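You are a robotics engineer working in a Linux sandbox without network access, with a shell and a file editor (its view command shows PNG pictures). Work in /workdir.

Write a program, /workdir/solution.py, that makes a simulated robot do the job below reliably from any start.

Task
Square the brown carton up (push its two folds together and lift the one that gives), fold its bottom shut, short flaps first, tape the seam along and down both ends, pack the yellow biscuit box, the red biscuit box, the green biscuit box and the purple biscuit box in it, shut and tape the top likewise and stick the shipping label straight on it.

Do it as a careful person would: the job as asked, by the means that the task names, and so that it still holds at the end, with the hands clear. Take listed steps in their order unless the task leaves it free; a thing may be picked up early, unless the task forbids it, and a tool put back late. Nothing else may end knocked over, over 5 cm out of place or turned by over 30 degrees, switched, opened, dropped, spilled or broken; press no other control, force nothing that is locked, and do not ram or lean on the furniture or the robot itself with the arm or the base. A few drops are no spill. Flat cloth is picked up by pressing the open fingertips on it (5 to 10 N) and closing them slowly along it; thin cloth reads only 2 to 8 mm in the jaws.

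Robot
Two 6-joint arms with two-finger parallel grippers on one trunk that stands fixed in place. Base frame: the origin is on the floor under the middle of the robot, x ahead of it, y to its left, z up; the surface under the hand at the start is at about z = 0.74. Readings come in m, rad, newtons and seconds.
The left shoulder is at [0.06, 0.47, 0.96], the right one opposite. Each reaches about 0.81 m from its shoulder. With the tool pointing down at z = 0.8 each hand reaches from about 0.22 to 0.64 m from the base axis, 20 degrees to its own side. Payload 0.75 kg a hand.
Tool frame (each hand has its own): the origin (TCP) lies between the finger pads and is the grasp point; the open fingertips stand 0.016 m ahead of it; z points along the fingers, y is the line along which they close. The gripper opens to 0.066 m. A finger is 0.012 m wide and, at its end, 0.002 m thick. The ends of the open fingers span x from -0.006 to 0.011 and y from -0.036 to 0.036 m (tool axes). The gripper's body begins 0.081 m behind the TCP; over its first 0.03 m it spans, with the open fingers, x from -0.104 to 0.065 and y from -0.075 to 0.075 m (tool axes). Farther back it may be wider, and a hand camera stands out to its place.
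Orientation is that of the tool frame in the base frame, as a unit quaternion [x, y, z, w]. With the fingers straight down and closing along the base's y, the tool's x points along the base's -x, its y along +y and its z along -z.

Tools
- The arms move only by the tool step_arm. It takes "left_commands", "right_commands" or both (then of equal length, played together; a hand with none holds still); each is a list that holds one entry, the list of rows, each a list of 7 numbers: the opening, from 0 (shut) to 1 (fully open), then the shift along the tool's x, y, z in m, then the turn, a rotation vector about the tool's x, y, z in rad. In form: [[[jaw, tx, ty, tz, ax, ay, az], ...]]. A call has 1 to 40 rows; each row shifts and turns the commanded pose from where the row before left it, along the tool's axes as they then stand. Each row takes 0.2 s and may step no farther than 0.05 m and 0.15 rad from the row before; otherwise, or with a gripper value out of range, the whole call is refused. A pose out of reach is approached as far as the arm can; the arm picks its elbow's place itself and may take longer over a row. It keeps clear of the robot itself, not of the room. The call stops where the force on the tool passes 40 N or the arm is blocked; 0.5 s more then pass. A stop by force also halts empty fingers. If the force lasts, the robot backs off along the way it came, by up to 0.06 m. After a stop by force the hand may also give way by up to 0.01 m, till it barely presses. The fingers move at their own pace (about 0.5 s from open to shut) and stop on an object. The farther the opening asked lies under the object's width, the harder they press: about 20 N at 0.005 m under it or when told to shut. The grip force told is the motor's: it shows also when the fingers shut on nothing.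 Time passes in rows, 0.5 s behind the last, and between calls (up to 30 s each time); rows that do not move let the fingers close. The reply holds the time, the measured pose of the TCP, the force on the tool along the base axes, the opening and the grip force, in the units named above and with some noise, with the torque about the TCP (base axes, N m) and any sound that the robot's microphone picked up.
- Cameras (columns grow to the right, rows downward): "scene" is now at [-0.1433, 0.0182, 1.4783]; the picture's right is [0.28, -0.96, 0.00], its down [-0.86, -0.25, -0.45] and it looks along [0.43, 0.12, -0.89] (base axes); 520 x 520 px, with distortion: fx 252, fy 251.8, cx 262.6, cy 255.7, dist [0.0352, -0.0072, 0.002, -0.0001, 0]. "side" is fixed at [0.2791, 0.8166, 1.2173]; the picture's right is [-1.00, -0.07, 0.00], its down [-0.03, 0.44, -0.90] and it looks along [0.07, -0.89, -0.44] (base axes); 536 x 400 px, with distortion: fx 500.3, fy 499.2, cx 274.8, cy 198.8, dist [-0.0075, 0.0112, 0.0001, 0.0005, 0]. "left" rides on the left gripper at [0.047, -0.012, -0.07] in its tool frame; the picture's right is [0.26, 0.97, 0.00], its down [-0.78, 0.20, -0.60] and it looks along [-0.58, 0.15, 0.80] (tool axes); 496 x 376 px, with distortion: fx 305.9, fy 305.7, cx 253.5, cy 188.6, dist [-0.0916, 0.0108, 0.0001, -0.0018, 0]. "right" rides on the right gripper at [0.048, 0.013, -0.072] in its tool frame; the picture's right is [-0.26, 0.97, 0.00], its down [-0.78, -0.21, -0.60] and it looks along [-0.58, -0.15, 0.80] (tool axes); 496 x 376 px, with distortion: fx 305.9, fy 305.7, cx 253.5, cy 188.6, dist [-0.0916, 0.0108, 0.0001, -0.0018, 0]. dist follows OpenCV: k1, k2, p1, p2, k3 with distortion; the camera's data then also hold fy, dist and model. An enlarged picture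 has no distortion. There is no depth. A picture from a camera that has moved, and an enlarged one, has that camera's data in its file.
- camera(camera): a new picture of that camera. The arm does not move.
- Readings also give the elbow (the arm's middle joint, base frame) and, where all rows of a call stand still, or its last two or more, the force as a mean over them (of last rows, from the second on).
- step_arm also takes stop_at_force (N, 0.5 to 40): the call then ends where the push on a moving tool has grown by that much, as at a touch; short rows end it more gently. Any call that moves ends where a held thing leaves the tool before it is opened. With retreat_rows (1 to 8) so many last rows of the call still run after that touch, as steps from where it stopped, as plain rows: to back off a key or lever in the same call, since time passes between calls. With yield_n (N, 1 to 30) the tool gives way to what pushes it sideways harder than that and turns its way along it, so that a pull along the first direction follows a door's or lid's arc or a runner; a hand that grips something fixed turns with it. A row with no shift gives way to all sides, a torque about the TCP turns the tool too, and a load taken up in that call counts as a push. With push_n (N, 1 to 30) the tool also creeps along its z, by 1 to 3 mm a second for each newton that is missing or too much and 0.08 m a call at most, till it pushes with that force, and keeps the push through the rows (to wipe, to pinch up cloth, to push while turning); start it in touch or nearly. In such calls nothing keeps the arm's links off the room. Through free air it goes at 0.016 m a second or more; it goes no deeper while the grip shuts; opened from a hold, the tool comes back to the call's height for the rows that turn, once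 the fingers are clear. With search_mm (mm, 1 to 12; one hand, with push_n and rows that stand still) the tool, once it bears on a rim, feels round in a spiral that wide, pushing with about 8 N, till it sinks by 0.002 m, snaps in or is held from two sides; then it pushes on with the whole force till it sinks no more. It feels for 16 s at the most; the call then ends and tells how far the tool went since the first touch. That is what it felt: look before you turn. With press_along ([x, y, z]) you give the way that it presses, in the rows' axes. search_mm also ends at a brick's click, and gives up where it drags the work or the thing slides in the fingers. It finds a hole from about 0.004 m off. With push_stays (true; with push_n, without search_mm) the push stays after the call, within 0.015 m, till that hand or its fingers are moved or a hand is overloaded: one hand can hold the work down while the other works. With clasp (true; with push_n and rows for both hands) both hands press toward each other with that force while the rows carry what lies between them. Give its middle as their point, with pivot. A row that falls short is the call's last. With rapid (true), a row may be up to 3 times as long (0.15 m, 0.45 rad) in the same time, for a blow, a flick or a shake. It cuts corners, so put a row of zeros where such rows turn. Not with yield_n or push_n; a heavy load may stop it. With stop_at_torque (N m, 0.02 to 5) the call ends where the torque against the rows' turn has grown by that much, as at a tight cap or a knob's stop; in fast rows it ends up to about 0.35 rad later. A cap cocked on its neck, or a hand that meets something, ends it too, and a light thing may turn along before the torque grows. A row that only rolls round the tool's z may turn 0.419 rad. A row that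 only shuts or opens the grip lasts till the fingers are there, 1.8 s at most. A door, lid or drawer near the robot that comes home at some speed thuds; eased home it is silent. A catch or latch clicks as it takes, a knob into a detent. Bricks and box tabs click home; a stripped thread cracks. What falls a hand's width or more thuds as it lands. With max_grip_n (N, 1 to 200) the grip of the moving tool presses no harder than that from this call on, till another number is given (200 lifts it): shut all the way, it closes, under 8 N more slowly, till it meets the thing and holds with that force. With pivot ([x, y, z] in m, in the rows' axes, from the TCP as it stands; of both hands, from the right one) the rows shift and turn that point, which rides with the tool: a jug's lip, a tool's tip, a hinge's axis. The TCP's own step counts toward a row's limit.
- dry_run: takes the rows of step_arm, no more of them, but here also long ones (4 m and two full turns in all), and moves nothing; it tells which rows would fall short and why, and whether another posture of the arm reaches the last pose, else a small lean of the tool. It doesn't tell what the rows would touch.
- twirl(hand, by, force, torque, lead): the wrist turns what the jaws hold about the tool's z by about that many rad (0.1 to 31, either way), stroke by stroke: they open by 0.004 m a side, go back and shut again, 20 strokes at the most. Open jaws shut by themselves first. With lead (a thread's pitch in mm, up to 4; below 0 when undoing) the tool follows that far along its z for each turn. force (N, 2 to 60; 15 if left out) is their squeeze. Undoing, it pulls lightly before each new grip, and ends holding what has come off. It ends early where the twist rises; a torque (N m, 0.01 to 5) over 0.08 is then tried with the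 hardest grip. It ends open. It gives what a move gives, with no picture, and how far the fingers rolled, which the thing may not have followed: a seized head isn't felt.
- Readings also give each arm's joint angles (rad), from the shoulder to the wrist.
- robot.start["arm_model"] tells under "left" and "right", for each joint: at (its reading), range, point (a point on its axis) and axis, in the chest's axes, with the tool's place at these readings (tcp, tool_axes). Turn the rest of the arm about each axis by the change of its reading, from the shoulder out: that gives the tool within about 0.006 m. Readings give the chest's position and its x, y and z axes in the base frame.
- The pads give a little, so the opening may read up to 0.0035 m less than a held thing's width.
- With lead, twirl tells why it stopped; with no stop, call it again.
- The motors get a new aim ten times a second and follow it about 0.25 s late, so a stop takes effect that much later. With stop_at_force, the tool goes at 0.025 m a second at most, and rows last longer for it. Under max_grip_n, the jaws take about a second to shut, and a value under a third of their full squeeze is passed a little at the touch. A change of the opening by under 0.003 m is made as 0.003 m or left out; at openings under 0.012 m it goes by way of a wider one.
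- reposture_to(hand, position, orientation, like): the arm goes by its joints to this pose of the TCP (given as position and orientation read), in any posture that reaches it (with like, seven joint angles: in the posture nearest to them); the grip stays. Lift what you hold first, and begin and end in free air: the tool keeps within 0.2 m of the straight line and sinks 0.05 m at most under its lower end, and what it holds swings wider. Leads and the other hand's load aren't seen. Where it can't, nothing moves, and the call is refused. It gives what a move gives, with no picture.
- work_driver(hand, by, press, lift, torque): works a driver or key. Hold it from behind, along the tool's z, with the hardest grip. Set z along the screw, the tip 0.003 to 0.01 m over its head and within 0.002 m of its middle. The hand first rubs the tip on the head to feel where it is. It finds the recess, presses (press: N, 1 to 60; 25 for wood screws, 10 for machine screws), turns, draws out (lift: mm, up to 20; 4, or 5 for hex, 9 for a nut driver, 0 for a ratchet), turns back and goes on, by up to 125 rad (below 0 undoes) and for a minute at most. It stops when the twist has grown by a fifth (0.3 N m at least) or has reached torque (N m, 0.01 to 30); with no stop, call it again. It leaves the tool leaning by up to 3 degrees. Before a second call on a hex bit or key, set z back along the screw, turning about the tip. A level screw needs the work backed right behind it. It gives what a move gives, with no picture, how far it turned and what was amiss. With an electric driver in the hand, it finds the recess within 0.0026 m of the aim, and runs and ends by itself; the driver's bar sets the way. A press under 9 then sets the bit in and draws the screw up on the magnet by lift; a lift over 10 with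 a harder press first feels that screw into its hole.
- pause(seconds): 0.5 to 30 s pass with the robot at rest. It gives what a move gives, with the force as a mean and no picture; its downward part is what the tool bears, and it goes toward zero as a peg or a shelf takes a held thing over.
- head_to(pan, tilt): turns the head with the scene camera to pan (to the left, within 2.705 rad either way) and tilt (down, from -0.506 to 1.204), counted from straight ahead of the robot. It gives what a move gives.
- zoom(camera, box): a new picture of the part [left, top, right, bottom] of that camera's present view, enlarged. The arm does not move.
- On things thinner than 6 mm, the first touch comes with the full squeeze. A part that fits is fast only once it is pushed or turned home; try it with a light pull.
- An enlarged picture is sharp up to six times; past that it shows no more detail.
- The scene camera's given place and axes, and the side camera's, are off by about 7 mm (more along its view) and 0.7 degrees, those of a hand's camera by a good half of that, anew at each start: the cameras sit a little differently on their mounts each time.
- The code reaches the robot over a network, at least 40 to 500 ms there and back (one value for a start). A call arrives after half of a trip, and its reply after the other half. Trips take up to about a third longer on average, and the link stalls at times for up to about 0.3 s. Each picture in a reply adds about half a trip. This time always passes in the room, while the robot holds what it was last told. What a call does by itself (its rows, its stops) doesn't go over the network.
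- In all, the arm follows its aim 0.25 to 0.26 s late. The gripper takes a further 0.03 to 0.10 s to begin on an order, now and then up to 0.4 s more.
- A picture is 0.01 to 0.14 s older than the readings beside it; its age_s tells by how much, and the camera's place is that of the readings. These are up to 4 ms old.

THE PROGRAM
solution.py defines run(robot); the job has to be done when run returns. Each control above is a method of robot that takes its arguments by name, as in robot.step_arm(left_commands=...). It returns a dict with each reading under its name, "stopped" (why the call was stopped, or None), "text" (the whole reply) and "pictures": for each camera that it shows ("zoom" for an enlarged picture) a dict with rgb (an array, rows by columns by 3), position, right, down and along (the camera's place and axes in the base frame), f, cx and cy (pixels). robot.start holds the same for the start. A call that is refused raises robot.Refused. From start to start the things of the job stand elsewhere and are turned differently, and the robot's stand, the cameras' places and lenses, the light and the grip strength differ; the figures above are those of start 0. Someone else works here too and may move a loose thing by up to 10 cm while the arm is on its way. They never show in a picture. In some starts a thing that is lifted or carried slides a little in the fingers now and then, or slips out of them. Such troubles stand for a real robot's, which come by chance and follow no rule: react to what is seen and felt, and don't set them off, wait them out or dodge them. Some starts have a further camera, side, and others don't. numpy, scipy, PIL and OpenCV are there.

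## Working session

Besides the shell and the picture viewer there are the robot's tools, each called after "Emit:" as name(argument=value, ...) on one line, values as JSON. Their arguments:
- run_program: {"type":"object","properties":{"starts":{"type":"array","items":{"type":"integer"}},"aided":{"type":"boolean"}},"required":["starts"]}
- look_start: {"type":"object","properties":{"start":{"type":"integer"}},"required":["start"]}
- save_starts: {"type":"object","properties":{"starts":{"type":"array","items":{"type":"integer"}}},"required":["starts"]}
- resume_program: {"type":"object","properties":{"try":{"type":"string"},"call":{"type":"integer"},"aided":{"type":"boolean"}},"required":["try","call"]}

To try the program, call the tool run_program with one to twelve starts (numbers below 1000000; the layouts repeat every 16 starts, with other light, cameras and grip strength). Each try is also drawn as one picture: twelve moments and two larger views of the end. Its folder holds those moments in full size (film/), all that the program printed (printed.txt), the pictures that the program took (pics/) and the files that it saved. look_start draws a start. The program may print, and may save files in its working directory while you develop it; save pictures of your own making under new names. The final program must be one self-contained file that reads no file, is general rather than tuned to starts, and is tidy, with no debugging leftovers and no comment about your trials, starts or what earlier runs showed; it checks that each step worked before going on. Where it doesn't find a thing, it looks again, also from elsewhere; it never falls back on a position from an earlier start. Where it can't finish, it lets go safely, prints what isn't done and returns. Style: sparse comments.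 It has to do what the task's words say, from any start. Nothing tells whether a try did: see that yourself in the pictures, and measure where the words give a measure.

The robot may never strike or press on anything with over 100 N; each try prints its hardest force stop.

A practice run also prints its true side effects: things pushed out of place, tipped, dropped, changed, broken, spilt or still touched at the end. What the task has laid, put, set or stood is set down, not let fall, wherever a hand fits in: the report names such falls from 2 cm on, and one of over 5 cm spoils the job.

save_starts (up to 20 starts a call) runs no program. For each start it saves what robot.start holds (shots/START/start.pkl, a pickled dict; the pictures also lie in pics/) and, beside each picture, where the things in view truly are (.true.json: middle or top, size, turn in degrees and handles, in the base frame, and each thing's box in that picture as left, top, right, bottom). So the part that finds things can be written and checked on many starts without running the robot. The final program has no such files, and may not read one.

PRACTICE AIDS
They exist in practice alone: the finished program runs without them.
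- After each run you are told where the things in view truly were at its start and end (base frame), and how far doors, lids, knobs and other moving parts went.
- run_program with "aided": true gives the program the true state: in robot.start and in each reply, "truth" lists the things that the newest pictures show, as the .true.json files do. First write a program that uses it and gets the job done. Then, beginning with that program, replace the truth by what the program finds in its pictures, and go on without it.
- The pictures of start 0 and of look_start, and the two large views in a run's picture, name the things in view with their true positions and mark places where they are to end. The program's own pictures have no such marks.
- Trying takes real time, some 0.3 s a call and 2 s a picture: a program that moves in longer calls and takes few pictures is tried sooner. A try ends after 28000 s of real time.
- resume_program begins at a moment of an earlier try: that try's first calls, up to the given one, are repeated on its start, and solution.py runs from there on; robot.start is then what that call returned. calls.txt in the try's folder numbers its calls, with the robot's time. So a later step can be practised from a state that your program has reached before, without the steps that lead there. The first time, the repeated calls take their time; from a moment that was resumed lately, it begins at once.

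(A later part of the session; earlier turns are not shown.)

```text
truly, at the start (base frame, m): brown carton middle [0.325, -0.01, 0.742], turned -97.0 degrees; yellow biscuit box middle [0.514, 0.019, 0.756], turned 14.0 degrees; brown carton inside top [0.286, -0.005, 0.811], turned -97.0 degrees; red biscuit box middle [0.551, -0.077, 0.756], turned 19.0 degrees; green biscuit box middle [0.513, -0.158, 0.756], turned 5.0 degrees; purple biscuit box middle [0.552, -0.249, 0.756], turned -69.0 degrees; shipping label middle [0.49, 0.141, 0.815], turned -67.0 degrees; brown carton left bottom flap middle [0.253, 0.031, 0.748], turned to 0.0 degrees (shut 90.0, open 0.0); brown carton back wall middle [0.309, -0.144, 0.75], turned to 178.0 degrees (shut 90.0, open 0.0); brown carton left wall middle [0.329, 0.022, 0.748], turned to 2.0 degrees (shut 90.0, open 0.0); brown carton back bottom flap middle [0.229, -0.135, 0.75], turned to 0.0 degrees (shut 90.0, open 0.0); brown carton front bottom flap middle [0.245, -0.001, 0.742], turned to 0.0 degrees (shut 90.0, open 0.0); brown carton back top flap middle [0.388, -0.154, 0.75], turned to 0.0 degrees (shut 90.0, open 0.0); brown carton left top flap middle [0.404, 0.013, 0.748], turned to 0.0 degrees (shut 90.0, open 0.0); brown carton front top flap middle [0.404, -0.02, 0.742], turned to 0.0 degrees (shut 90.0, open 0.0); chocolate tart middle [0.283, 0.287, 0.759], turned -90.0 degrees
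truly, at the end (base frame, m): brown carton middle [0.348, -0.089, 0.854], turned 12.0 degrees; yellow biscuit box middle [0.511, 0.033, 0.756], turned 10.0 degrees; brown carton inside top [0.333, -0.022, 0.894], turned 12.0 degrees; red biscuit box middle [0.551, -0.077, 0.756], turned 19.0 degrees; green biscuit box middle [0.513, -0.158, 0.756], turned 5.0 degrees; purple biscuit box middle [0.552, -0.249, 0.756], turned -69.0 degrees; shipping label middle [0.482, 0.395, 0.76], turned -96.0 degrees; tiffin handle middle [0.32, 0.545, 0.769], turned -90.0 degrees; black thumb nut middle [0.25, 0.513, 0.749], turned -90.0 degrees; cashew cookie middle [0.283, 0.403, 0.759], turned -90.0 degrees; baked pineapple tart middle [0.341, 0.403, 0.759], turned 51.0 degrees; baked pineapple tart middle [0.283, 0.345, 0.759], turned 4.0 degrees; chocolate tart middle [0.399, 0.403, 0.759], turned 4.0 degrees; chocolate tart middle [0.341, 0.345, 0.759], turned -43.0 degrees; red tape gun middle [0.385, -0.384, 0.769], turned -1.0 degrees; tiffin carrier base middle [0.44, 0.55, 0.803], turned -90.0 degrees
truly, parts that move: brown carton left bottom flap turns from 90 (shut) to 0 (open) degrees: 0 at the start, 0 to 142.5 on the way, 85.8 at the end; brown carton back wall turns from 90 (shut) to 0 (open) degrees: 178 at the start, 45 to 178 on the way, 90.4 at the end; brown carton left wall turns from 90 (shut) to 0 (open) degrees: 2 at the start, 2 to 135 on the way, 89.6 at the end; brown carton back bottom flap turns from 90 (shut) to 0 (open) degrees: 0 at the start, -0.3 to 89.1 on the way, 43.8 at the end; brown carton front bottom flap turns from 90 (shut) to 0 (open) degrees: 0 at the start, -0.5 to 72.7 on the way, 21.9 at the end; brown carton back top flap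 turns from 90 (shut) to 0 (open) degrees: 0 at the start, -0.5 to 2 on the way, 1.2 at the end; brown carton left top flap turns from 90 (shut) to 0 (open) degrees: 0 at the start, 0 to 0 on the way, 0 at the end; brown carton front top flap turns from 90 (shut) to 0 (open) degrees: 0 at the start, -5.7 to 1.7 on the way, 0.2 at the end

start 40: the program ran to its end; ended at 649 s after 312 calls; force stops 0; side effects: none; picture: runs/096_start40/film.png
truly, at the start (base frame, m): yellow biscuit box middle [0.351, 0.206, 0.756], turned 88.0 degrees; brown carton inside top [0.261, 0.013, 0.811], turned -78.0 degrees; red biscuit box middle [0.521, 0.059, 0.756], turned 8.0 degrees; green biscuit box middle [0.512, -0.09, 0.756], turned 178.0 degrees; purple biscuit box middle [0.556, -0.197, 0.756], turned -39.0 degrees; shipping label middle [0.478, 0.17, 0.815], turned -79.0 degrees; cashew cookie middle [0.399, 0.337, 0.759], turned 51.0 degrees; baked pineapple tart middle [0.457, 0.337, 0.759], turned -43.0 degrees; label feeder middle [0.515, 0.178, 0.777], turned -79.0 degrees; cashew cookie middle [0.341, 0.337, 0.759], turned 4.0 degrees; brown carton back wall middle [0.328, -0.111, 0.75], turned to 178.0 degrees (shut 90.0, open 0.0); brown carton right wall middle [0.335, -0.143, 0.744], turned to 2.0 degrees (shut 90.0, open 0.0); brown carton back bottom flap middle [0.249, -0.127, 0.75], turned to 0.0 degrees (shut 90.0, open 0.0); chocolate tart middle [0.399, 0.395, 0.759], turned 51.0 degrees; brown carton back top flap middle [0.406, -0.094, 0.75], turned to 0.0 degrees (shut 90.0, open 0.0); cashew cookie middle [0.457, 0.395, 0.759], turned -43.0 degrees
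truly, at the end (base frame, m): brown carton middle [0.32, 0.107, 0.764], turned -61.0 degrees; yellow biscuit box middle [0.349, 0.211, 0.756], turned 84.0 degrees; brown carton inside top [0.292, 0.075, 0.831], turned -61.0 degrees; red biscuit box middle [0.532, 0.08, 0.756], turned -13.0 degrees; green biscuit box middle [0.58, -0.072, 0.756], turned 176.0 degrees; purple biscuit box middle [0.556, -0.197, 0.756], turned -39.0 degrees; shipping label middle [0.478, 0.171, 0.815], turned -79.0 degrees; tiffin handle middle [0.32, 0.595, 0.769], turned -90.0 degrees; cashew cookie middle [0.283, 0.453, 0.759], turned -90.0 degrees; baked pineapple tart middle [0.341, 0.453, 0.759], turned 51.0 degrees; black thumb nut middle [0.25, 0.563, 0.749], turned -90.0 degrees; baked pineapple tart middle [0.283, 0.395, 0.759], turned 4.0 degrees; chocolate tart middle [0.341, 0.395, 0.759], turned -43.0 degrees; chocolate tart middle [0.399, 0.453, 0.759], turned 4.0 degrees; chocolate tart middle [0.283, 0.337, 0.759], turned -90.0 degrees; chocolate tart middle [0.399, 0.395, 0.759], turned 51.0 degrees
truly, parts that move: brown carton back wall turns from 90 (shut) to 0 (open) degrees: 178 at the start, 45 to 178 on the way, 119.6 at the end; brown carton right wall turns from 90 (shut) to 0 (open) degrees: 2 at the start, 2 to 135 on the way, 60.4 at the end; brown carton back bottom flap turns from 90 (shut) to 0 (open) degrees: 0 at the start, 0 to 0 on the way, 0 at the end; brown carton back top flap turns from 90 (shut) to 0 (open) degrees: 0 at the start, 0 to 2.8 on the way, 1.3 at the end; brown carton right bottom flap turns from 90 (shut) to 0 (open) degrees: -0 at the start, -0 to -0 on the way, 0 at the end; brown carton right top flap turns from 90 (shut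) to 0 (open) degrees: -0 at the start, -0 to 0.1 on the way, 0.1 at the end; brown carton front bottom flap turns from 90 (shut) to 0 (open) degrees: 0 at the start, 0 to 0.5 on the way, 0.5 at the end; brown carton front top flap turns from 90 (shut) to 0 (open) degrees: 0 at the start, 0 to 9.8 on the way, 9.6 at the end

start 41: the program ran to its end; ended at 1525 s after 847 calls; force stops 0; side effects: none; picture: runs/096_start41/film.png
truly, at the start (base frame, m): brown carton middle [0.333, -0.03, 0.742], turned -92.0 degrees; yellow biscuit box middle [0.448, 0.117, 0.756], turned -18.0 degrees; brown carton inside top [0.294, -0.028, 0.811], turned -92.0 degrees; red biscuit box middle [0.585, 0.002, 0.756], turned 97.0 degrees; green biscuit box middle [0.578, -0.109, 0.756], turned 19.0 degrees; purple biscuit box middle [0.591, -0.203, 0.756], turned -3.0 degrees; shipping label middle [0.541, 0.221, 0.815], turned -87.0 degrees; brown carton back wall middle [0.328, -0.165, 0.75], turned to 178.0 degrees (shut 90.0, open 0.0); brown carton back bottom flap middle [0.248, -0.162, 0.75], turned to 0.0 degrees (shut 90.0, open 0.0); brown carton back top flap middle [0.408, -0.168, 0.75], turned to 0.0 degrees (shut 90.0, open 0.0); brown carton left wall middle [0.334, 0.003, 0.748], turned to 2.0 degrees (shut 90.0, open 0.0); brown carton front bottom flap middle [0.253, -0.027, 0.742], turned to 0.0 degrees (shut 90.0, open 0.0); brown carton front top flap middle [0.413, -0.033, 0.742], turned to 0.0 degrees (shut 90.0, open 0.0); brown carton left bottom flap middle [0.258, 0.006, 0.748], turned to 0.0 degrees (shut 90.0, open 0.0); brown carton left top flap middle [0.411, 0.0, 0.748], turned to 0.0 degrees (shut 90.0, open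 0.0); red tape gun middle [0.446, -0.322, 0.769], turned 4.0 degrees
truly, at the end (base frame, m): brown carton middle [0.435, 0.001, 0.787], turned -62.0 degrees; yellow biscuit box middle [0.366, 0.039, 0.764], turned -151.0 degrees; brown carton inside top [0.374, -0.032, 0.748], turned -62.0 degrees; red biscuit box middle [0.391, -0.02, 0.793], turned -153.0 degrees; green biscuit box middle [0.396, -0.017, 0.76], turned 27.0 degrees; purple biscuit box middle [0.42, -0.08, 0.764], turned 25.0 degrees; shipping label middle [0.345, -0.048, 0.835], turned -152.0 degrees; cashew cookie middle [0.333, 0.453, 0.759], turned -90.0 degrees; black thumb nut middle [0.3, 0.563, 0.749], turned -90.0 degrees; tiffin handle middle [0.37, 0.595, 0.769], turned -90.0 degrees; baked pineapple tart middle [0.333, 0.395, 0.759], turned 4.0 degrees; baked pineapple tart middle [0.391, 0.453, 0.759], turned 51.0 degrees; chocolate tart middle [0.391, 0.395, 0.759], turned -43.0 degrees; chocolate tart middle [0.333, 0.337, 0.759], turned -90.0 degrees; chocolate tart middle [0.449, 0.453, 0.759], turned 4.0 degrees; cashew cookie middle [0.391, 0.337, 0.759], turned 4.0 degrees
truly, parts that move: brown carton back wall turns from 90 (shut) to 0 (open) degrees: 178 at the start, 45 to 178 on the way, 89.8 at the end; brown carton back bottom flap turns from 90 (shut) to 0 (open) degrees: 0 at the start, -0.4 to 90.7 on the way, 90 at the end; brown carton back top flap turns from 90 (shut) to 0 (open) degrees: 0 at the start, -0.3 to 90.4 on the way, 90.4 at the end; brown carton left wall turns from 90 (shut) to 0 (open) degrees: 2 at the start, 2 to 135 on the way, 90.2 at the end; brown carton front bottom flap turns from 90 (shut) to 0 (open) degrees: 0 at the start, -0.8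 to 90.7 on the way, 90 at the end; brown carton front top flap turns from 90 (shut) to 0 (open) degrees: 0 at the start, -73.5 to 90.4 on the way, 89.9 at the end; brown carton left bottom flap turns from 90 (shut) to 0 (open) degrees: 0 at the start, -0.8 to 141.8 on the way, 89.7 at the end; brown carton left top flap turns from 90 (shut) to 0 (open) degrees: 0 at the start, -0.5 to 134.6 on the way, 90 at the end
Done.

start 43: the program ran to its end; ended at 1594 s after 899 calls; force stops 0; side effects: none; picture: runs/096_start43/film.png
truly, at the start (base frame, m): brown carton middle [0.316, -0.116, 0.742], turned -103.0 degrees; yellow biscuit box middle [0.323, 0.062, 0.756], turned -27.0 degrees; brown carton inside top [0.278, -0.107, 0.811], turned -103.0 degrees; red biscuit box middle [0.526, -0.102, 0.756], turned -23.0 degrees; green biscuit box middle [0.531, -0.201, 0.756], turned -23.0 degrees; purple biscuit box middle [0.452, -0.306, 0.756], turned 47.0 degrees; shipping label middle [0.483, 0.101, 0.815], turned -83.0 degrees; brown carton back top flap middle [0.363, -0.266, 0.75], turned to 0.0 degrees (shut 90.0, open 0.0); brown carton back wall middle [0.285, -0.247, 0.75], turned to 178.0 degrees (shut 90.0, open 0.0); brown carton front top flap middle [0.394, -0.134, 0.742], turned to 0.0 degrees (shut 90.0, open 0.0); brown carton left top flap middle [0.398, -0.102, 0.748], turned to 0.0 degrees (shut 90.0, open 0.0); red tape gun middle [0.353, -0.439, 0.769], turned 1.0 degrees; brown carton back bottom flap middle [0.207, -0.229, 0.75], turned to 0.0 degrees (shut 90.0, open 0.0); brown carton left wall middle [0.324, -0.084, 0.748], turned to 2.0 degrees (shut 90.0, open 0.0); brown carton front bottom flap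 middle [0.238, -0.098, 0.742], turned to 0.0 degrees (shut 90.0, open 0.0); brown carton left bottom flap middle [0.249, -0.067, 0.748], turned to 0.0 degrees (shut 90.0, open 0.0)
truly, at the end (base frame, m): brown carton middle [0.432, 0.001, 0.787], turned -63.0 degrees; yellow biscuit box middle [0.421, -0.075, 0.764], turned -157.0 degrees; brown carton inside top [0.371, -0.031, 0.748], turned -63.0 degrees; red biscuit box middle [0.386, -0.021, 0.795], turned 26.0 degrees; green biscuit box middle [0.362, 0.018, 0.764], turned -152.0 degrees; purple biscuit box middle [0.397, -0.023, 0.76], turned 26.0 degrees; shipping label middle [0.34, -0.045, 0.835], turned -152.0 degrees; tiffin handle middle [0.32, 0.495, 0.769], turned -90.0 degrees; black thumb nut middle [0.25, 0.463, 0.749], turned -90.0 degrees; red tape gun middle [0.357, -0.444, 0.769], turned -16.0 degrees; cashew cookie middle [0.283, 0.353, 0.759], turned -90.0 degrees; baked pineapple tart middle [0.341, 0.353, 0.759], turned 51.0 degrees; yellow tiffin tier middle [0.295, 0.65, 0.755], turned 0.0 degrees; tiffin carrier base middle [0.44, 0.5, 0.803], turned -90.0 degrees; chocolate tart middle [0.399, 0.353, 0.759], turned 4.0 degrees; baked pineapple tart middle [0.283, 0.295, 0.759], turned 4.0 degrees
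truly, parts that move: brown carton back top flap turns from 90 (shut) to 0 (open) degrees: 0 at the start, -0.9 to 90.4 on the way, 90.3 at the end; brown carton back wall turns from 90 (shut) to 0 (open) degrees: 178 at the start, 45 to 178 on the way, 89.8 at the end; brown carton front top flap turns from 90 (shut) to 0 (open) degrees: 0 at the start, -74.2 to 90.4 on the way, 90 at the end; brown carton left top flap turns from 90 (shut) to 0 (open) degrees: 0 at the start, -0.4 to 134.6 on the way, 90 at the end; brown carton back bottom flap turns from 90 (shut) to 0 (open) degrees: 0 at the start, 0 to 90.4 on the way, 90 at the end; brown carton left wall turns from 90 (shut) to 0 (open) degrees: 2 at the start, 2 to 135 on the way, 90.2 at the end; brown carton front bottom flap turns from 90 (shut) to 0 (open) degrees: 0 at the start, -0.7 to 90.4 on the way, 90 at the end; brown carton left bottom flap turns from 90 (shut) to 0 (open) degrees: 0 at the start, -0.2 to 141.8 on the way, 89.7 at the end
Done.

start 44: the program ran to its end; ended at 1571 s after 973 calls; force stops 1, the hardest at 40 N; side effects: none; picture: runs/096_start44/film.png
truly, at the start (base frame, m): brown carton middle [0.38, 0.102, 0.742], turned -90.0 degrees; yellow biscuit box middle [0.565, 0.163, 0.756], turned 2.0 degrees; brown carton inside top [0.34, 0.102, 0.811], turned -90.0 degrees; red biscuit box middle [0.565, 0.079, 0.756], turned -1.0 degrees; green biscuit box middle [0.565, -0.005, 0.756], turned 1.0 degrees; purple biscuit box middle [0.552, -0.08, 0.756], turned 15.0 degrees; shipping label middle [0.483, 0.3, 0.815], turned -90.0 degrees; brown carton left bottom flap middle [0.304, 0.135, 0.748], turned to 0.0 degrees (shut 90.0,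 open 0.0); brown carton left wall middle [0.38, 0.135, 0.748], turned to 2.0 degrees (shut 90.0, open 0.0); brown carton front bottom flap middle [0.3, 0.102, 0.742], turned to 0.0 degrees (shut 90.0, open 0.0); brown carton left top flap middle [0.456, 0.135, 0.748], turned to 0.0 degrees (shut 90.0, open 0.0); brown carton front top flap middle [0.46, 0.102, 0.742], turned to 0.0 degrees (shut 90.0, open 0.0); brown carton back bottom flap middle [0.3, -0.032, 0.75], turned to 0.0 degrees (shut 90.0, open 0.0); label feeder middle [0.521, 0.3, 0.777], turned -90.0 degrees; brown carton back wall middle [0.38, -0.032, 0.75], turned to 178.0 degrees (shut 90.0, open 0.0); brown carton back top flap middle [0.46, -0.032, 0.75], turned to 0.0 degrees (shut 90.0, open 0.0)
truly, at the end (base frame, m): brown carton middle [0.435, 0.005, 0.787], turned -62.0 degrees; yellow biscuit box middle [0.423, -0.069, 0.764], turned 23.0 degrees; brown carton inside top [0.374, -0.027, 0.748], turned -62.0 degrees; red biscuit box middle [0.359, 0.043, 0.764], turned 33.0 degrees; green biscuit box middle [0.389, -0.021, 0.793], turned 26.0 degrees; purple biscuit box middle [0.39, -0.009, 0.76], turned 28.0 degrees; shipping label middle [0.342, -0.041, 0.835], turned -152.0 degrees; baked pineapple tart middle [0.333, 0.495, 0.759], turned 4.0 degrees; cashew cookie middle [0.333, 0.553, 0.759], turned -90.0 degrees; chocolate tart middle [0.333, 0.437, 0.759], turned -90.0 degrees; chocolate tart middle [0.391, 0.495, 0.759], turned -43.0 degrees; baked pineapple tart middle [0.391, 0.553, 0.759], turned 51.0 degrees; cashew cookie middle [0.391, 0.437, 0.759], turned 4.0 degrees; tart board middle [0.42, 0.495, 0.744], turned -90.0 degrees; chocolate tart middle [0.449, 0.495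, 0.759], turned 51.0 degrees; black thumb nut middle [0.3, 0.663, 0.749], turned -90.0 degrees
truly, parts that move: brown carton left bottom flap turns from 90 (shut) to 0 (open) degrees: 0 at the start, -1.7 to 141.7 on the way, 89.7 at the end; brown carton left wall turns from 90 (shut) to 0 (open) degrees: 2 at the start, 2 to 135 on the way, 90.6 at the end; brown carton front bottom flap turns from 90 (shut) to 0 (open) degrees: 0 at the start, -2.1 to 90.5 on the way, 90 at the end; brown carton left top flap turns from 90 (shut) to 0 (open) degrees: 0 at the start, -0.4 to 134.6 on the way, 90 at the end; brown carton front top flap turns from 90 (shut) to 0 (open) degrees: 0 at the start, -73.7 to 90.4 on the way, 89.9 at the end; brown carton back bottom flap turns from 90 (shut) to 0 (open) degrees: 0 at the start, -0.1 to 90.5 on the way, 90 at the end; brown carton back wall turns from 90 (shut) to 0 (open) degrees: 178 at the start, 45 to 178 on the way, 89.4 at the end; brown carton back top flap turns from 90 (shut) to 0 (open) degrees: 0 at the start, -0.4 to 90.4 on the way, 90.3 at the end
Done.

start 46: the program ran to its end; ended at 1567 s after 959 calls; force stops 0; side effects: none; picture: runs/096_start46/film.png
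truly, at the start (base frame, m): brown carton middle [0.352, 0.121, 0.742], turned -85.0 degrees; yellow biscuit box middle [0.601, 0.156, 0.756], turned -3.0 degrees; brown carton inside top [0.312, 0.117, 0.811], turned -85.0 degrees; red biscuit box middle [0.565, 0.079, 0.756], turned -1.0 degrees; green biscuit box middle [0.576, -0.008, 0.756], turned 27.0 degrees; purple biscuit box middle [0.583, -0.091, 0.756], turned -177.0 degrees; shipping label middle [0.535, 0.295, 0.815], turned -99.0 degrees; brown carton back wall middle [0.364, -0.013, 0.75], turned to 178.0 degrees (shut 90.0, open 0.0); brown carton back bottom flap middle [0.284, -0.021, 0.75], turned to 0.0 degrees (shut 90.0, open 0.0); brown carton left wall middle [0.349, 0.153, 0.748], turned to 2.0 degrees (shut 90.0, open 0.0); brown carton left top flap middle [0.424, 0.161, 0.748], turned to 0.0 degrees (shut 90.0, open 0.0); brown carton left bottom flap middle [0.273, 0.146, 0.748], turned to 0.0 degrees (shut 90.0, open 0.0); brown carton back top flap middle [0.444, -0.006, 0.75], turned to 0.0 degrees (shut 90.0, open 0.0); red tape gun middle [0.406, -0.233, 0.769], turned -2.0 degrees; brown carton front top flap middle [0.431, 0.128, 0.742], turned to 0.0 degrees (shut 90.0, open 0.0); brown carton front bottom flap middle [0.272, 0.114, 0.742], turned to 0.0 degrees (shut 90.0, open 0.0)
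truly, at the end (base frame, m): brown carton middle [0.432, 0.013, 0.787], turned -59.0 degrees; yellow biscuit box middle [0.418, -0.068, 0.764], turned 26.0 degrees; brown carton inside top [0.373, -0.022, 0.748], turned -59.0 degrees; red biscuit box middle [0.356, 0.043, 0.764], turned 32.0 degrees; green biscuit box middle [0.392, -0.025, 0.793], turned 27.0 degrees; purple biscuit box middle [0.378, -0.009, 0.762], turned -150.0 degrees; shipping label middle [0.342, -0.039, 0.835], turned -149.0 degrees; baked pineapple tart middle [0.333, 0.495, 0.759], turned 4.0 degrees; cashew cookie middle [0.333, 0.553, 0.759], turned -90.0 degrees; chocolate tart middle [0.333, 0.437, 0.759], turned -90.0 degrees; chocolate tart middle [0.391, 0.495, 0.759], turned -43.0 degrees; baked pineapple tart middle [0.391, 0.553, 0.759], turned 51.0 degrees; cashew cookie middle [0.391, 0.437, 0.759], turned 4.0 degrees; tart board middle [0.42, 0.495, 0.744], turned -90.0 degrees; chocolate tart middle [0.449, 0.495, 0.759], turned 51.0 degrees; black thumb nut middle [0.3, 0.663, 0.749], turned -90.0 degrees
truly, parts that move: brown carton back wall turns from 90 (shut) to 0 (open) degrees: 178 at the start, 45 to 178 on the way, 89.8 at the end; brown carton back bottom flap turns from 90 (shut) to 0 (open) degrees: 0 at the start, -0.2 to 90.4 on the way, 90 at the end; brown carton left wall turns from 90 (shut) to 0 (open) degrees: 2 at the start, 2 to 135 on the way, 90.2 at the end; brown carton left top flap turns from 90 (shut) to 0 (open) degrees: 0 at the start, -0.3 to 134.8 on the way, 90 at the end; brown carton left bottom flap turns from 90 (shut) to 0 (open) degrees: 0 at the start, -0.9 to 142.5 on the way, 89.7 at the end; brown carton back top flap turns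 from 90 (shut) to 0 (open) degrees: 0 at the start, -0.2 to 90.4 on the way, 90.3 at the end; brown carton front top flap turns from 90 (shut) to 0 (open) degrees: 0 at the start, -74.2 to 90.4 on the way, 89.8 at the end; brown carton front bottom flap turns from 90 (shut) to 0 (open) degrees: 0 at the start, -0.1 to 90.4 on the way, 90 at the end
Done.
```

```bash
cd /workdir; ls; ./S 096 | cut -c1-260 | head -120
```

```text
B
F
L
O
S
b.sh
last.sh
mont.py
pics
runs
shots
solution.py
src
start0
tmp
tools.py
== 32: Done. | end 955 ? real=1567
  aside purple right (0.510 -0.080 0)
  aside red left (0.510 0.250 0)
== 33: Done. | end 856 ? real=1383
  aside green right (0.510 -0.240 -30)
== 34: Done. | end 909 ? real=1452
  aside red left (0.380 0.170 0)
== 36: Done. | end 861 ? real=1370
  aside yellow left (0.380 0.170 0)
== 37: Done. | end 825 ? real=1356
== 38: Done. | end 884 ? real=1426
== 39:  | step 4 taping the bottom try 4 call 549 t=1110 real=1147
!! 336 step_arm stopped in row 2 (left hand): the force on the tool passed its limit at 40 N (the readings are from  
!! TROUBLE 336 stopped in row 2 (left hand): the force on the tool passed its limit at 40 N (the readings are from after the  ['tape', 'pin_and_strip', 'hold_aside']
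!! TROUBLE 454 the hands have no room for it ['tape', 'choose']
!! TROUBLE 502 the hands have no room for it ['make_room', 'tape', 'choose']
!! TROUBLE 539 the hands have no room for it ['make_room', 'tape', 'choose']
!! CRASH SystemError('stop') [('carry_out', 2320), ('job_note', 2436)]
== 40:  | step 1 squaring the carton try 4 call 312 t=649 real=742
!! TROUBLE 205 the carton did not stay open ['square_up']
  aside green right (0.580 -0.100 0)
!! TROUBLE 248 the green box is not in the right hand ['make_room', '<genexpr>', 'set_aside', 'pick', 'check_grip']
!! TROUBLE 275 there is no free place for the boxes ['make_room']
!! TROUBLE 302 there is no free place for the boxes ['make_room']
!! CRASH SystemError('stop') [('carry_out', 2320), ('job_note', 2436)]
== 41: Done. | end 847 ? real=1327
  aside red left (0.550 0.030 0)
== 43: Done. | end 899 ? real=1461
  aside purple right (0.480 -0.350 0)
  aside yellow right (0.510 -0.280 0)
== 44: Done. | end 973 ? real=1420
!! 168 step_arm stopped in row 2 (left hand): the force on the tool passed its limit at 40 N (the readings are from  
!! TROUBLE 168 stopped in row 2 (left hand): the force on the tool passed its limit at 40 N (the readings are from after the  ['square_up', 'open_up', 'square', 'press']
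  aside green right (0.540 -0.030 0)
== 46: Done. | end 959 ? real=1435
  aside green right (0.550 -0.040 0)
   757 heard: rip, snap, rip
   810 heard: rip, snap, rip
```

```bash
cd /workdir; cut -c1-230 runs/096_start39/log.txt | head -90; ls runs/096_start39 | head -80 | tr '\n' ' '
```

```text
## step 0 finding the things try 0 call 0 t=0 real=0
  12 see gun [0.433 -0.378 -1.04] 0.71 err [2 -0] -0
  14 see feeder [0.49 0.141 23.2] 0.58 true [0.49, 0.141, 0.815] -67.0 0
  24 see carton [0.326 -0.011 -6.91 2.92] 0.81 ?
  26 see board [0.651 -0.196 -8.04] 0.43 
  102 see gun [0.433 -0.378 -1.04] 0.71 err [2 -0] -0
  103 see feeder [0.49 0.141 23.2] 0.58 true [0.49, 0.141, 0.815] -67.0 0
  108 see carton [0.326 -0.011 -6.9 2.98] 0.82 ?
  110 see board [0.651 -0.196 -8.06] 0.43 
## step 1 squaring the carton try 0 call 111 t=147 real=324
  119 see carton [0.326 -0.0111 -6.82 2.69] 0.81 ?
  short [-3.74 -3.81] [9.41 -3.04] 1.76 7.69
  short [-4.8 -1.63] [1.21 -0.167] 1.76 7.69
  short [-3.84 -1.36] [0.484 0.25] 1.76 7.69
  143 see carton [0.333 -0.0182 2.15 3.21] 0.83 ?
  rated square 0.99 [(0.333 -0.018 2) 2 0.09 -0.025 0]
  felt [1.28 2.38]
  ahead 6 -0.145
  ahead 7.5 0.0872
  ahead 13 0.0872
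  ahead 20 -0.897
  176 30: lag [-0 0 -3] [1 1 2] o 0.0 65.9 0.334 -0.030 2 th30 
  ahead 30 -0.961
  ahead 45 1.05
  ahead 60 1.99
  180 75: lag [-1 3 -6] [1 -1 -2] o 0.0 65.9 0.335 -0.088 3 th79 tilt5 z0.817 
  ahead 75 4.12
  ahead 90 5.04
  ahead 105 9.52
  ahead 120 5.25
  185 137: lag [4 -3 7] [-1 1 -2] o 0.0 65.9 0.334 -0.127 5 th135 tilt33 z0.865 
  ahead 137 -8.62
  195 see carton [0.333 -0.11 4.34 78.2] 0.81 ?
## step 2 standing it bottom up try 0 call 195 t=302 real=439
  203 see carton [0.333 -0.11 4.37 78.2] 0.79 ?
  213 pinched: lag [1 1 1] [0 0 -1] o 2.4 2.4 0.335 -0.123 4 th89 
  221 see carton [0.307 -0.00102 1.1 90.5 1.46 0.719 -1.25 0.698] 0.82 ?
## step 3 folding the bottom try 0 call 221 t=344 real=477
  228 see carton [0.307 -0.000956 1.16 90.6 1.52 0.71 -1.86 0.763] 0.82 ?
  237 short over: lag [-2 6 -7] [-3 -7 -8] o 0.0 0.0 0.308 -0.001 1 th88 lb142 rb142
  244 see carton [0.307 -0.00169 0.871 91.5 2.26 80.9 -2.23 81.1] 0.85 ?
  254 pinched: lag [1 1 1] [0 1 0] o 2.4 2.4 0.305 -0.001 1 th88 lb86 rb85
  257 slid: lag [3 0 0] [2 -0 0] o 2.4 2.4 0.314 0.001 20 th89 lb86 rb85
  259 bent: lag [4 4 -9] [-6 1 -10] o 4.3 4.3 0.318 -0.001 20 th89 bb74 fb73 lb92 rb91
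  268 see carton [0.309 -0.0303 29.7 90.3 40.2 82.6 38.6 88.5] 0.81 ?
## step 4 taping the bottom try 0 call 268 t=510 real=594
  276 see carton [0.309 -0.0303 29.8 90.3 40.1 81.6 39.2 89.1] 0.82 ?
  277 see gun [0.433 -0.378 -1.04] 0.70 err [2 -0] -0
  286 pressed: lag [4 -8 18] [3 -4 2] o 42.9 26.2 0.346 -0.005 26 th90 bb44 fb40 lb110 rb86
  288 see carton [0.345 -0.00479 26 89.1 90.1 90 90 90] 0.67 0.346 -0.005 26 th90 bb44 fb40 lb110 rb86
  301 hanging: lag [4 -8 19] [3 4 4] o 42.9 21.6 0.346 -0.005 26 th90 bb44 fb40 lb111 rb86 roller [-51 -474 -16] lean 25
  305 held 0.49 err [2 6 -2] psi 18
  307 held 0.57 err [3 -3 -1] psi 38
  309 held 0.55 err [3 -3 -1] psi 40
  309 swung: lag [4 -8 19] [3 11 10] o 42.9 21.6 0.347 -0.005 26 th90 bb44 fb40 lb111 rb86 roller [-200 -419 -18] lean -1
  312 held 0.67 err [-0 -0 -2] psi 40
  315 poised (-0.04, 0.045, -10): lag [4 -9 19] [-0 0 1] o 42.9 21.6 0.347 -0.005 26 th90 bb36 fb34 lb111 rb85 roller [-0 -41 46] lean -10
  317 [-0.025  0.016 -8.     0.002]: lag [4 -9 19] [-8 4 -2] o 42.9 21.6 0.347 -0.004 26 th90 bb44 fb27 lb111 rb86 roller [-11 -34 21] lean -7
  319 [-0.025  0.012 -8.     0.002]: lag [4 -9 19] [-7 5 7] o 43.2 21.6 0.346 -0.005 26 th90 bb44 fb27 lb111 rb94 roller [-11 -36 8] lean -7
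  321 [-0.085  0.012 -8.     0.004]: lag [4 -8 19] [3 -2 8] o 43.2 21.6 0.346 -0.005 25 th91 bb44 fb24 lb111 rb103 roller [-16 -78 7] lean -9
  323 [ -0.085   0.03  -10.   ]: lag [4 -8 19] [-0 1 2] o 43.5 21.6 0.345 -0.005 25 th91 bb44 fb24 lb111 rb85 roller [-13 -83 31] lean -10
  325 [ -0.15   0.09 -20.  ]: lag [4 -8 19] [0 5 1] o 43.2 21.6 0.345 -0.005 25 th90 bb43 fb31 lb111 rb85 roller [-14 -153 92] lean -20
!! 336 step_arm stopped in row 2 (left hand): the force on the tool passed its limit at 40 N (the readings are from  
!! TROUBLE 336 stopped in row 2 (left hand): the force on the tool passed its limit at 40 N (the readings are from after the  ['tape', 'pin_and_strip', 'hold_aside']
  345 swung back: lag [2 -5 14] [-0 -1 2] o 19.2 21.6 0.344 0.051 -85 th88 bb42 fb15 lb86 rb88 roller [-25 -475 -45] lean 15
  347 nose: lag [2 -5 13] [-6 -10 -11] o 19.2 21.6 0.344 0.051 -85 th88 bb42 fb15 lb86 rb88 roller [-10 -468 -139] lean 15
  349 half: lag [2 -5 13] [-2 -2 -3] o 19.2 21.6 0.344 0.051 -85 th88 bb42 fb15 lb86 rb88 roller [-11 -479 -133] lean 29
  351 laid: lag [2 -5 12] [-7 -3 -3] o 19.2 21.6 0.344 0.051 -85 th88 bb42 fb15 lb86 rb88
## step 4 taping the bottom try 1 call 356 t=646 real=694
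  357 see confirm yellow [0 0 0] 0.00 36 
  358 see yellow [0.516 0.0191 13.4 0] 0.00 err [5 -14] 3
  360 see yellow [0.572 -0.272 15 0] 0.00 err [61 -305] 5
  360 see yellow [0.572 -0.272 15 0] 0.00 err [61 -305] 5
  369 see gun [0.428 -0.377 -1.6] 0.71 err [2 -2] -1
  370 see confirm feeder [0.000396 -0.00012 0.28] 0.16 153 
  371 see feeder [0.49 0.141 22.9] 0.19 true [0.482, 0.395, 0.76] -96.0 27
  373 see feeder [0.637 -0.0227 -2.47] 0.30 true [0.482, 0.395, 0.76] -96.0 27
  373 see feeder [0.688 -0.0248 -2.74] 0.31 true [0.482, 0.395, 0.76] -96.0 27
  378 see feeder [0.498 0.145 23] 0.22 true [0.482, 0.395, 0.76] -96.0 27
  383 see feeder [0.657 -0.0193 -7.08] 0.36 true [0.482, 0.395, 0.76] -96.0 27
  385 see carton [0.333 0.00531 23.5 91 88.3 90 89.1 90] 0.04 ?
  387 see carton [0.242 0.088 34.6 89.9 90.2 90 89.2 90] 0.22 ?
  387 see carton [0.312 0.0634 -3.32 89.8 44.2 85.1 42.6 87.6] 0.45 ?
  392 see carton [0.293 0.0817 30.5 89.1 89.7 90.3 91.4 90] 0.27 0.343 0.030 87 th88 bb42 fb20 lb86 rb88
  397 see carton [0.376 0.0726 35.5 89.2 91.9 90 89.4 90] 0.29 0.343 0.030 87 th88 bb42 fb20 lb86 rb88
  398 see gun [0.428 -0.377 -1.61] 0.70 
  rated press_and_tack 0.99 [28 0]
  409 pressed: lag [12 -7 23] [6 5 -1] o 42.9 65.6 0.343 0.030 87 th88 bb42 fb20 lb86 rb88
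  411 see carton [0.306 0.0637 -4.47 89 90 90 89.9 90] 0.28 0.343 0.030 87 th88 bb42 fb20 lb86 rb88
  413 see carton [0.374 0.0599 -3.23 88.9 90 90 90 90] 0.35 0.343 0.030 87 th88 bb42 fb20 lb86 rb88
calls.txt cp0.pkl cp1.pkl cp2.pkl cp3.pkl cp4.pkl film film.png log.txt pics printed.txt solution.py v0012_gun.jpg v0014_feeder.jpg v0016_yellow.jpg v0018_red.jpg v0020_green.jpg v0022_purple.jpg v0024_carton.jpg v0026_board.jpg v0102_gun.jpg v0103_feeder.jpg v0104_yellow.jpg v0105_red.jpg v0106_green.jpg v0107_purple.jpg v0108_carton.jpg v0110_board.jpg v0112_confirm_yellow.jpg v0113_confirm_red.jpg v0114_confirm_green.jpg v0115_confirm_purple.jpg v0116_confirm_gun.jpg v0117_confirm_feeder.jpg v0119_carton.jpg v0126_confirm_carton.jpg v0143_carton.jpg v0144_confirm_yellow.jpg v0145_confirm_red.jpg v0146_confirm_green.jpg v0147_confirm_purple.jpg v0148_confirm_gun.jpg v0149_confirm_feeder.jpg v0156_confirm_carton.jpg v0177_.jpg v0181_.jpg v0186_.jpg v0195_carton.jpg v0196_confirm_yellow.jpg v0197_confirm_red.jpg v0198_confirm_green.jpg v0199_confirm_purple.jpg v0200_confirm_gun.jpg v0201_confirm_feeder.jpg v0203_carton.jpg v0207_confirm_carton.jpg v0214_pinched.jpg v0221_carton.jpg v0222_confirm_yellow.jpg v0223_confirm_red.jpg v0224_confirm_green.jpg v0225_confirm_purple.jpg v0226_confirm_gun.jpg v0227_confirm_feeder.jpg v0228_carton.jpg v0232_confirm_carton.jpg v0238_shortover.jpg v0244_carton.jpg v0249_confirm_carton.jpg v0255_pinched.jpg v0258_slid.jpg v0260_bent.jpg v0268_carton.jpg v0269_confirm_yellow.jpg v0270_confirm_red.jpg v0271_confirm_green.jpg v0272_confirm_purple.jpg v0273_confirm_gun.jpg v0274_confirm_feeder.jpg v0276_carton.jpg 
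```

```bash
cd /workdir; cut -c1-230 runs/096_start40/log.txt | head -90; ls runs/096_start40 | head -80 | tr '\n' ' '
```

```text
## step 0 finding the things try 0 call 0 t=0 real=0
  12 see gun [0.488 -0.328 -2.18] 0.70 
  14 see feeder [0.478 0.17 11.3] 0.62 true [0.478, 0.17, 0.815] -79.0 0
  24 see carton [0.301 0.0215 11.6 3.38] 0.84 ?
  26 see board [0.66 -0.0909 -5.8] 0.50 
  103 see gun [0.488 -0.328 -2.18] 0.70 
  104 see feeder [0.478 0.17 11.3] 0.62 true [0.478, 0.17, 0.815] -79.0 0
  109 see carton [0.301 0.0215 11.6 3.29] 0.86 ?
  111 see board [0.66 -0.0913 -5.82] 0.50 
## step 1 squaring the carton try 0 call 112 t=177 real=326
  120 see carton [0.301 0.0214 11.6 3.29] 0.85 ?
  short [11.7 1.57] [3.67 2.05] 3.15 7.76
  short [3.14 0.234] [0.621 0.588] 3.15 7.76
  short [0.736 0.00625] [0.011 0.662] 3.15 7.76
  143 see carton [0.335 0.0207 0.522 3.05] 0.79 ?
  rated square 0.96 [(0.335 0.021 1) 2 0.12 -0.025 27]
  felt [7.65 2.98]
  ahead 6 0.268
  ahead 7.5 0.607
  ahead 13 0.535
  ahead 20 0.484
  173 30: lag [-4 -3 0] [1 -2 -1] o 0.0 65.9 0.327 0.007 3 th30 
  ahead 30 0.26
  ahead 45 1.6
  ahead 60 4.1
  177 75: lag [1 3 -1] [2 -3 -2] o 0.0 65.9 0.327 -0.072 4 th79 tilt4 z0.816 
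  ahead 75 6.39
  ahead 90 5.05
  ahead 105 9.08
  ahead 120 6.44
  182 137: lag [1 -6 13] [1 -1 -3] o 0.0 65.9 0.328 -0.118 5 th135 tilt32 z0.863 
  ahead 137 -8.33
?? 190 ["left hand out of reach, approached as far as the arm can: row 10 (row 10: the arm can't take that pose from this posture; short by 0.012 m and 0.07 rad)"]
  193 see carton [0.332 -0.0929 9.21 96.3] 0.11 ?
  195 see carton [0.524 -0.0133 -53.1 11] 0.13 ?
  195 see carton [0.334 -0.0206 9.87 60.9] 0.16 ?
  200 see carton [0.53 -0.00337 -57.6 -3.72] 0.20 0.405 0.004 12 th71 tilt23 z0.833 
  205 see carton [0.412 -0.0416 11 11.1] 0.47 0.405 0.004 12 th71 tilt23 z0.833 
!! TROUBLE 205 the carton did not stay open ['square_up']
## step 1 squaring the carton try 1 call 215 t=436 real=542
  217 see confirm red [0 0 0] 0.00 64 
  218 see red [0.522 0.059 7.95 0] 0.00 err [1 -0] -0
  220 see red [0.345 -0.371 1.06 0] 0.09 err [-176 -430] -7
  220 see red [0.792 -0.404 0 0] 0.00 err [271 -463] -8
  225 see red [0.534 0.077 98.4 0] 0.52 err [13 18] -90
  230 see red [0.533 0.0778 -9.91 0] 0.41 err [1 -2] 3
  231 see confirm green [-0.00408 0.0035 1.07] 0.20 32 
  232 see green [0.521 -0.0732 -3.95 2] 0.59 err [-59 -1] 0
  235 see confirm feeder [0.000566 0.000406 -0.408] 0.37 200 
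  237 see green [0.521 -0.0731 -3.97 2] 0.60 err [-59 -1] 0
  aside green right (0.580 -0.100 0)
  245 see near green [0.00345 0.0076 -0.234] 0.41 
  247 gripped green: lag [2 -0 -5] [0 1 -2] o 65.5 0.0 0.319 0.103 30 th58 tilt21 z0.820 ft10
!! TROUBLE 248 the green box is not in the right hand ['make_room', '<genexpr>', 'set_aside', 'pick', 'check_grip']
## step 1 squaring the carton try 2 call 258 t=526 real=623
  259 see confirm yellow [-0.00155 0.00385 -3.33] 0.31 116 
  260 see confirm red [0.00542 0.000893 1.68] 0.01 101 
  261 see red [0.509 0.0683 77.9 2] 0.22 err [-23 -12] -89
  263 see red [0.345 -0.372 -0.629 0] 0.14 err [-187 -452] 12
  263 see red [0.708 -0.388 165 0] 0.00 err [176 -468] -2
  269 see green [0.51 -0.0698 0.368 0] 0.63 err [-70 2] 4
  272 see confirm feeder [0.000566 0.000338 -0.371] 0.40 200 
  274 see green [0.509 -0.0694 -0.461 0] 0.62 err [-71 3] 4
  275 see green [0.509 -0.0702 0.727 0] 0.61 err [-71 2] 5
!! TROUBLE 275 there is no free place for the boxes ['make_room']
## step 1 squaring the carton try 3 call 285 t=589 real=684
  286 see confirm yellow [-0.00156 0.00384 -3.51] 0.31 116 
  287 see confirm red [0.000711 -0.0012 -0.3] 0.21 89 
  288 see red [0.533 0.0798 167 0] 0.21 err [1 -0] 0
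  290 see red [0.345 -0.372 -0.628 0] 0.10 err [-187 -452] 12
  290 see red [0.792 -0.404 0 0] 0.00 err [260 -484] 13
  299 see confirm feeder [0.000567 0.000335 -0.329] 0.40 200 
  301 see green [0.509 -0.0701 0.611 0] 0.62 err [-71 2] 5
  302 see green [0.509 -0.0704 0.987 0] 0.62 err [-71 2] 5
!! TROUBLE 302 there is no free place for the boxes ['make_room']
## step 1 squaring the carton try 4 call 312 t=649 real=742
!! CRASH SystemError('stop') [('carry_out', 2320), ('job_note', 2436)]
calls.txt cp0.pkl cp1.pkl film film.png log.txt pics printed.txt solution.py v0012_gun.jpg v0014_feeder.jpg v0016_yellow.jpg v0018_red.jpg v0020_green.jpg v0022_purple.jpg v0024_carton.jpg v0026_board.jpg v0103_gun.jpg v0104_feeder.jpg v0105_yellow.jpg v0106_red.jpg v0107_green.jpg v0108_purple.jpg v0109_carton.jpg v0111_board.jpg v0113_confirm_yellow.jpg v0114_confirm_red.jpg v0115_confirm_green.jpg v0116_confirm_purple.jpg v0117_confirm_gun.jpg v0118_confirm_feeder.jpg v0120_carton.jpg v0128_confirm_carton.jpg v0143_carton.jpg v0144_confirm_yellow.jpg v0145_confirm_red.jpg v0146_confirm_green.jpg v0147_confirm_purple.jpg v0148_confirm_gun.jpg v0149_confirm_feeder.jpg v0157_confirm_carton.jpg v0174_.jpg v0178_.jpg v0183_.jpg v0193_carton.jpg v0195_carton.jpg v0200_carton.jpg v0205_carton.jpg v0206_trouble.jpg v0216_confirm_yellow.jpg v0217_confirm_red.jpg v0218_red.jpg v0220_red.jpg v0225_red.jpg v0230_red.jpg v0231_confirm_green.jpg v0232_green.jpg v0233_confirm_purple.jpg v0234_confirm_gun.jpg v0235_confirm_feeder.jpg v0237_green.jpg v0240_confirm_green.jpg v0245_near_green.jpg v0248_grippedgre.jpg v0249_trouble.jpg v0259_confirm_yellow.jpg v0260_confirm_red.jpg v0261_red.jpg v0263_red.jpg v0268_red.jpg v0269_green.jpg v0270_confirm_purple.jpg v0271_confirm_gun.jpg v0272_confirm_feeder.jpg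 v0274_green.jpg v0275_green.jpg v0276_trouble.jpg v0286_confirm_yellow.jpg v0287_confirm_red.jpg v0288_red.jpg 
```

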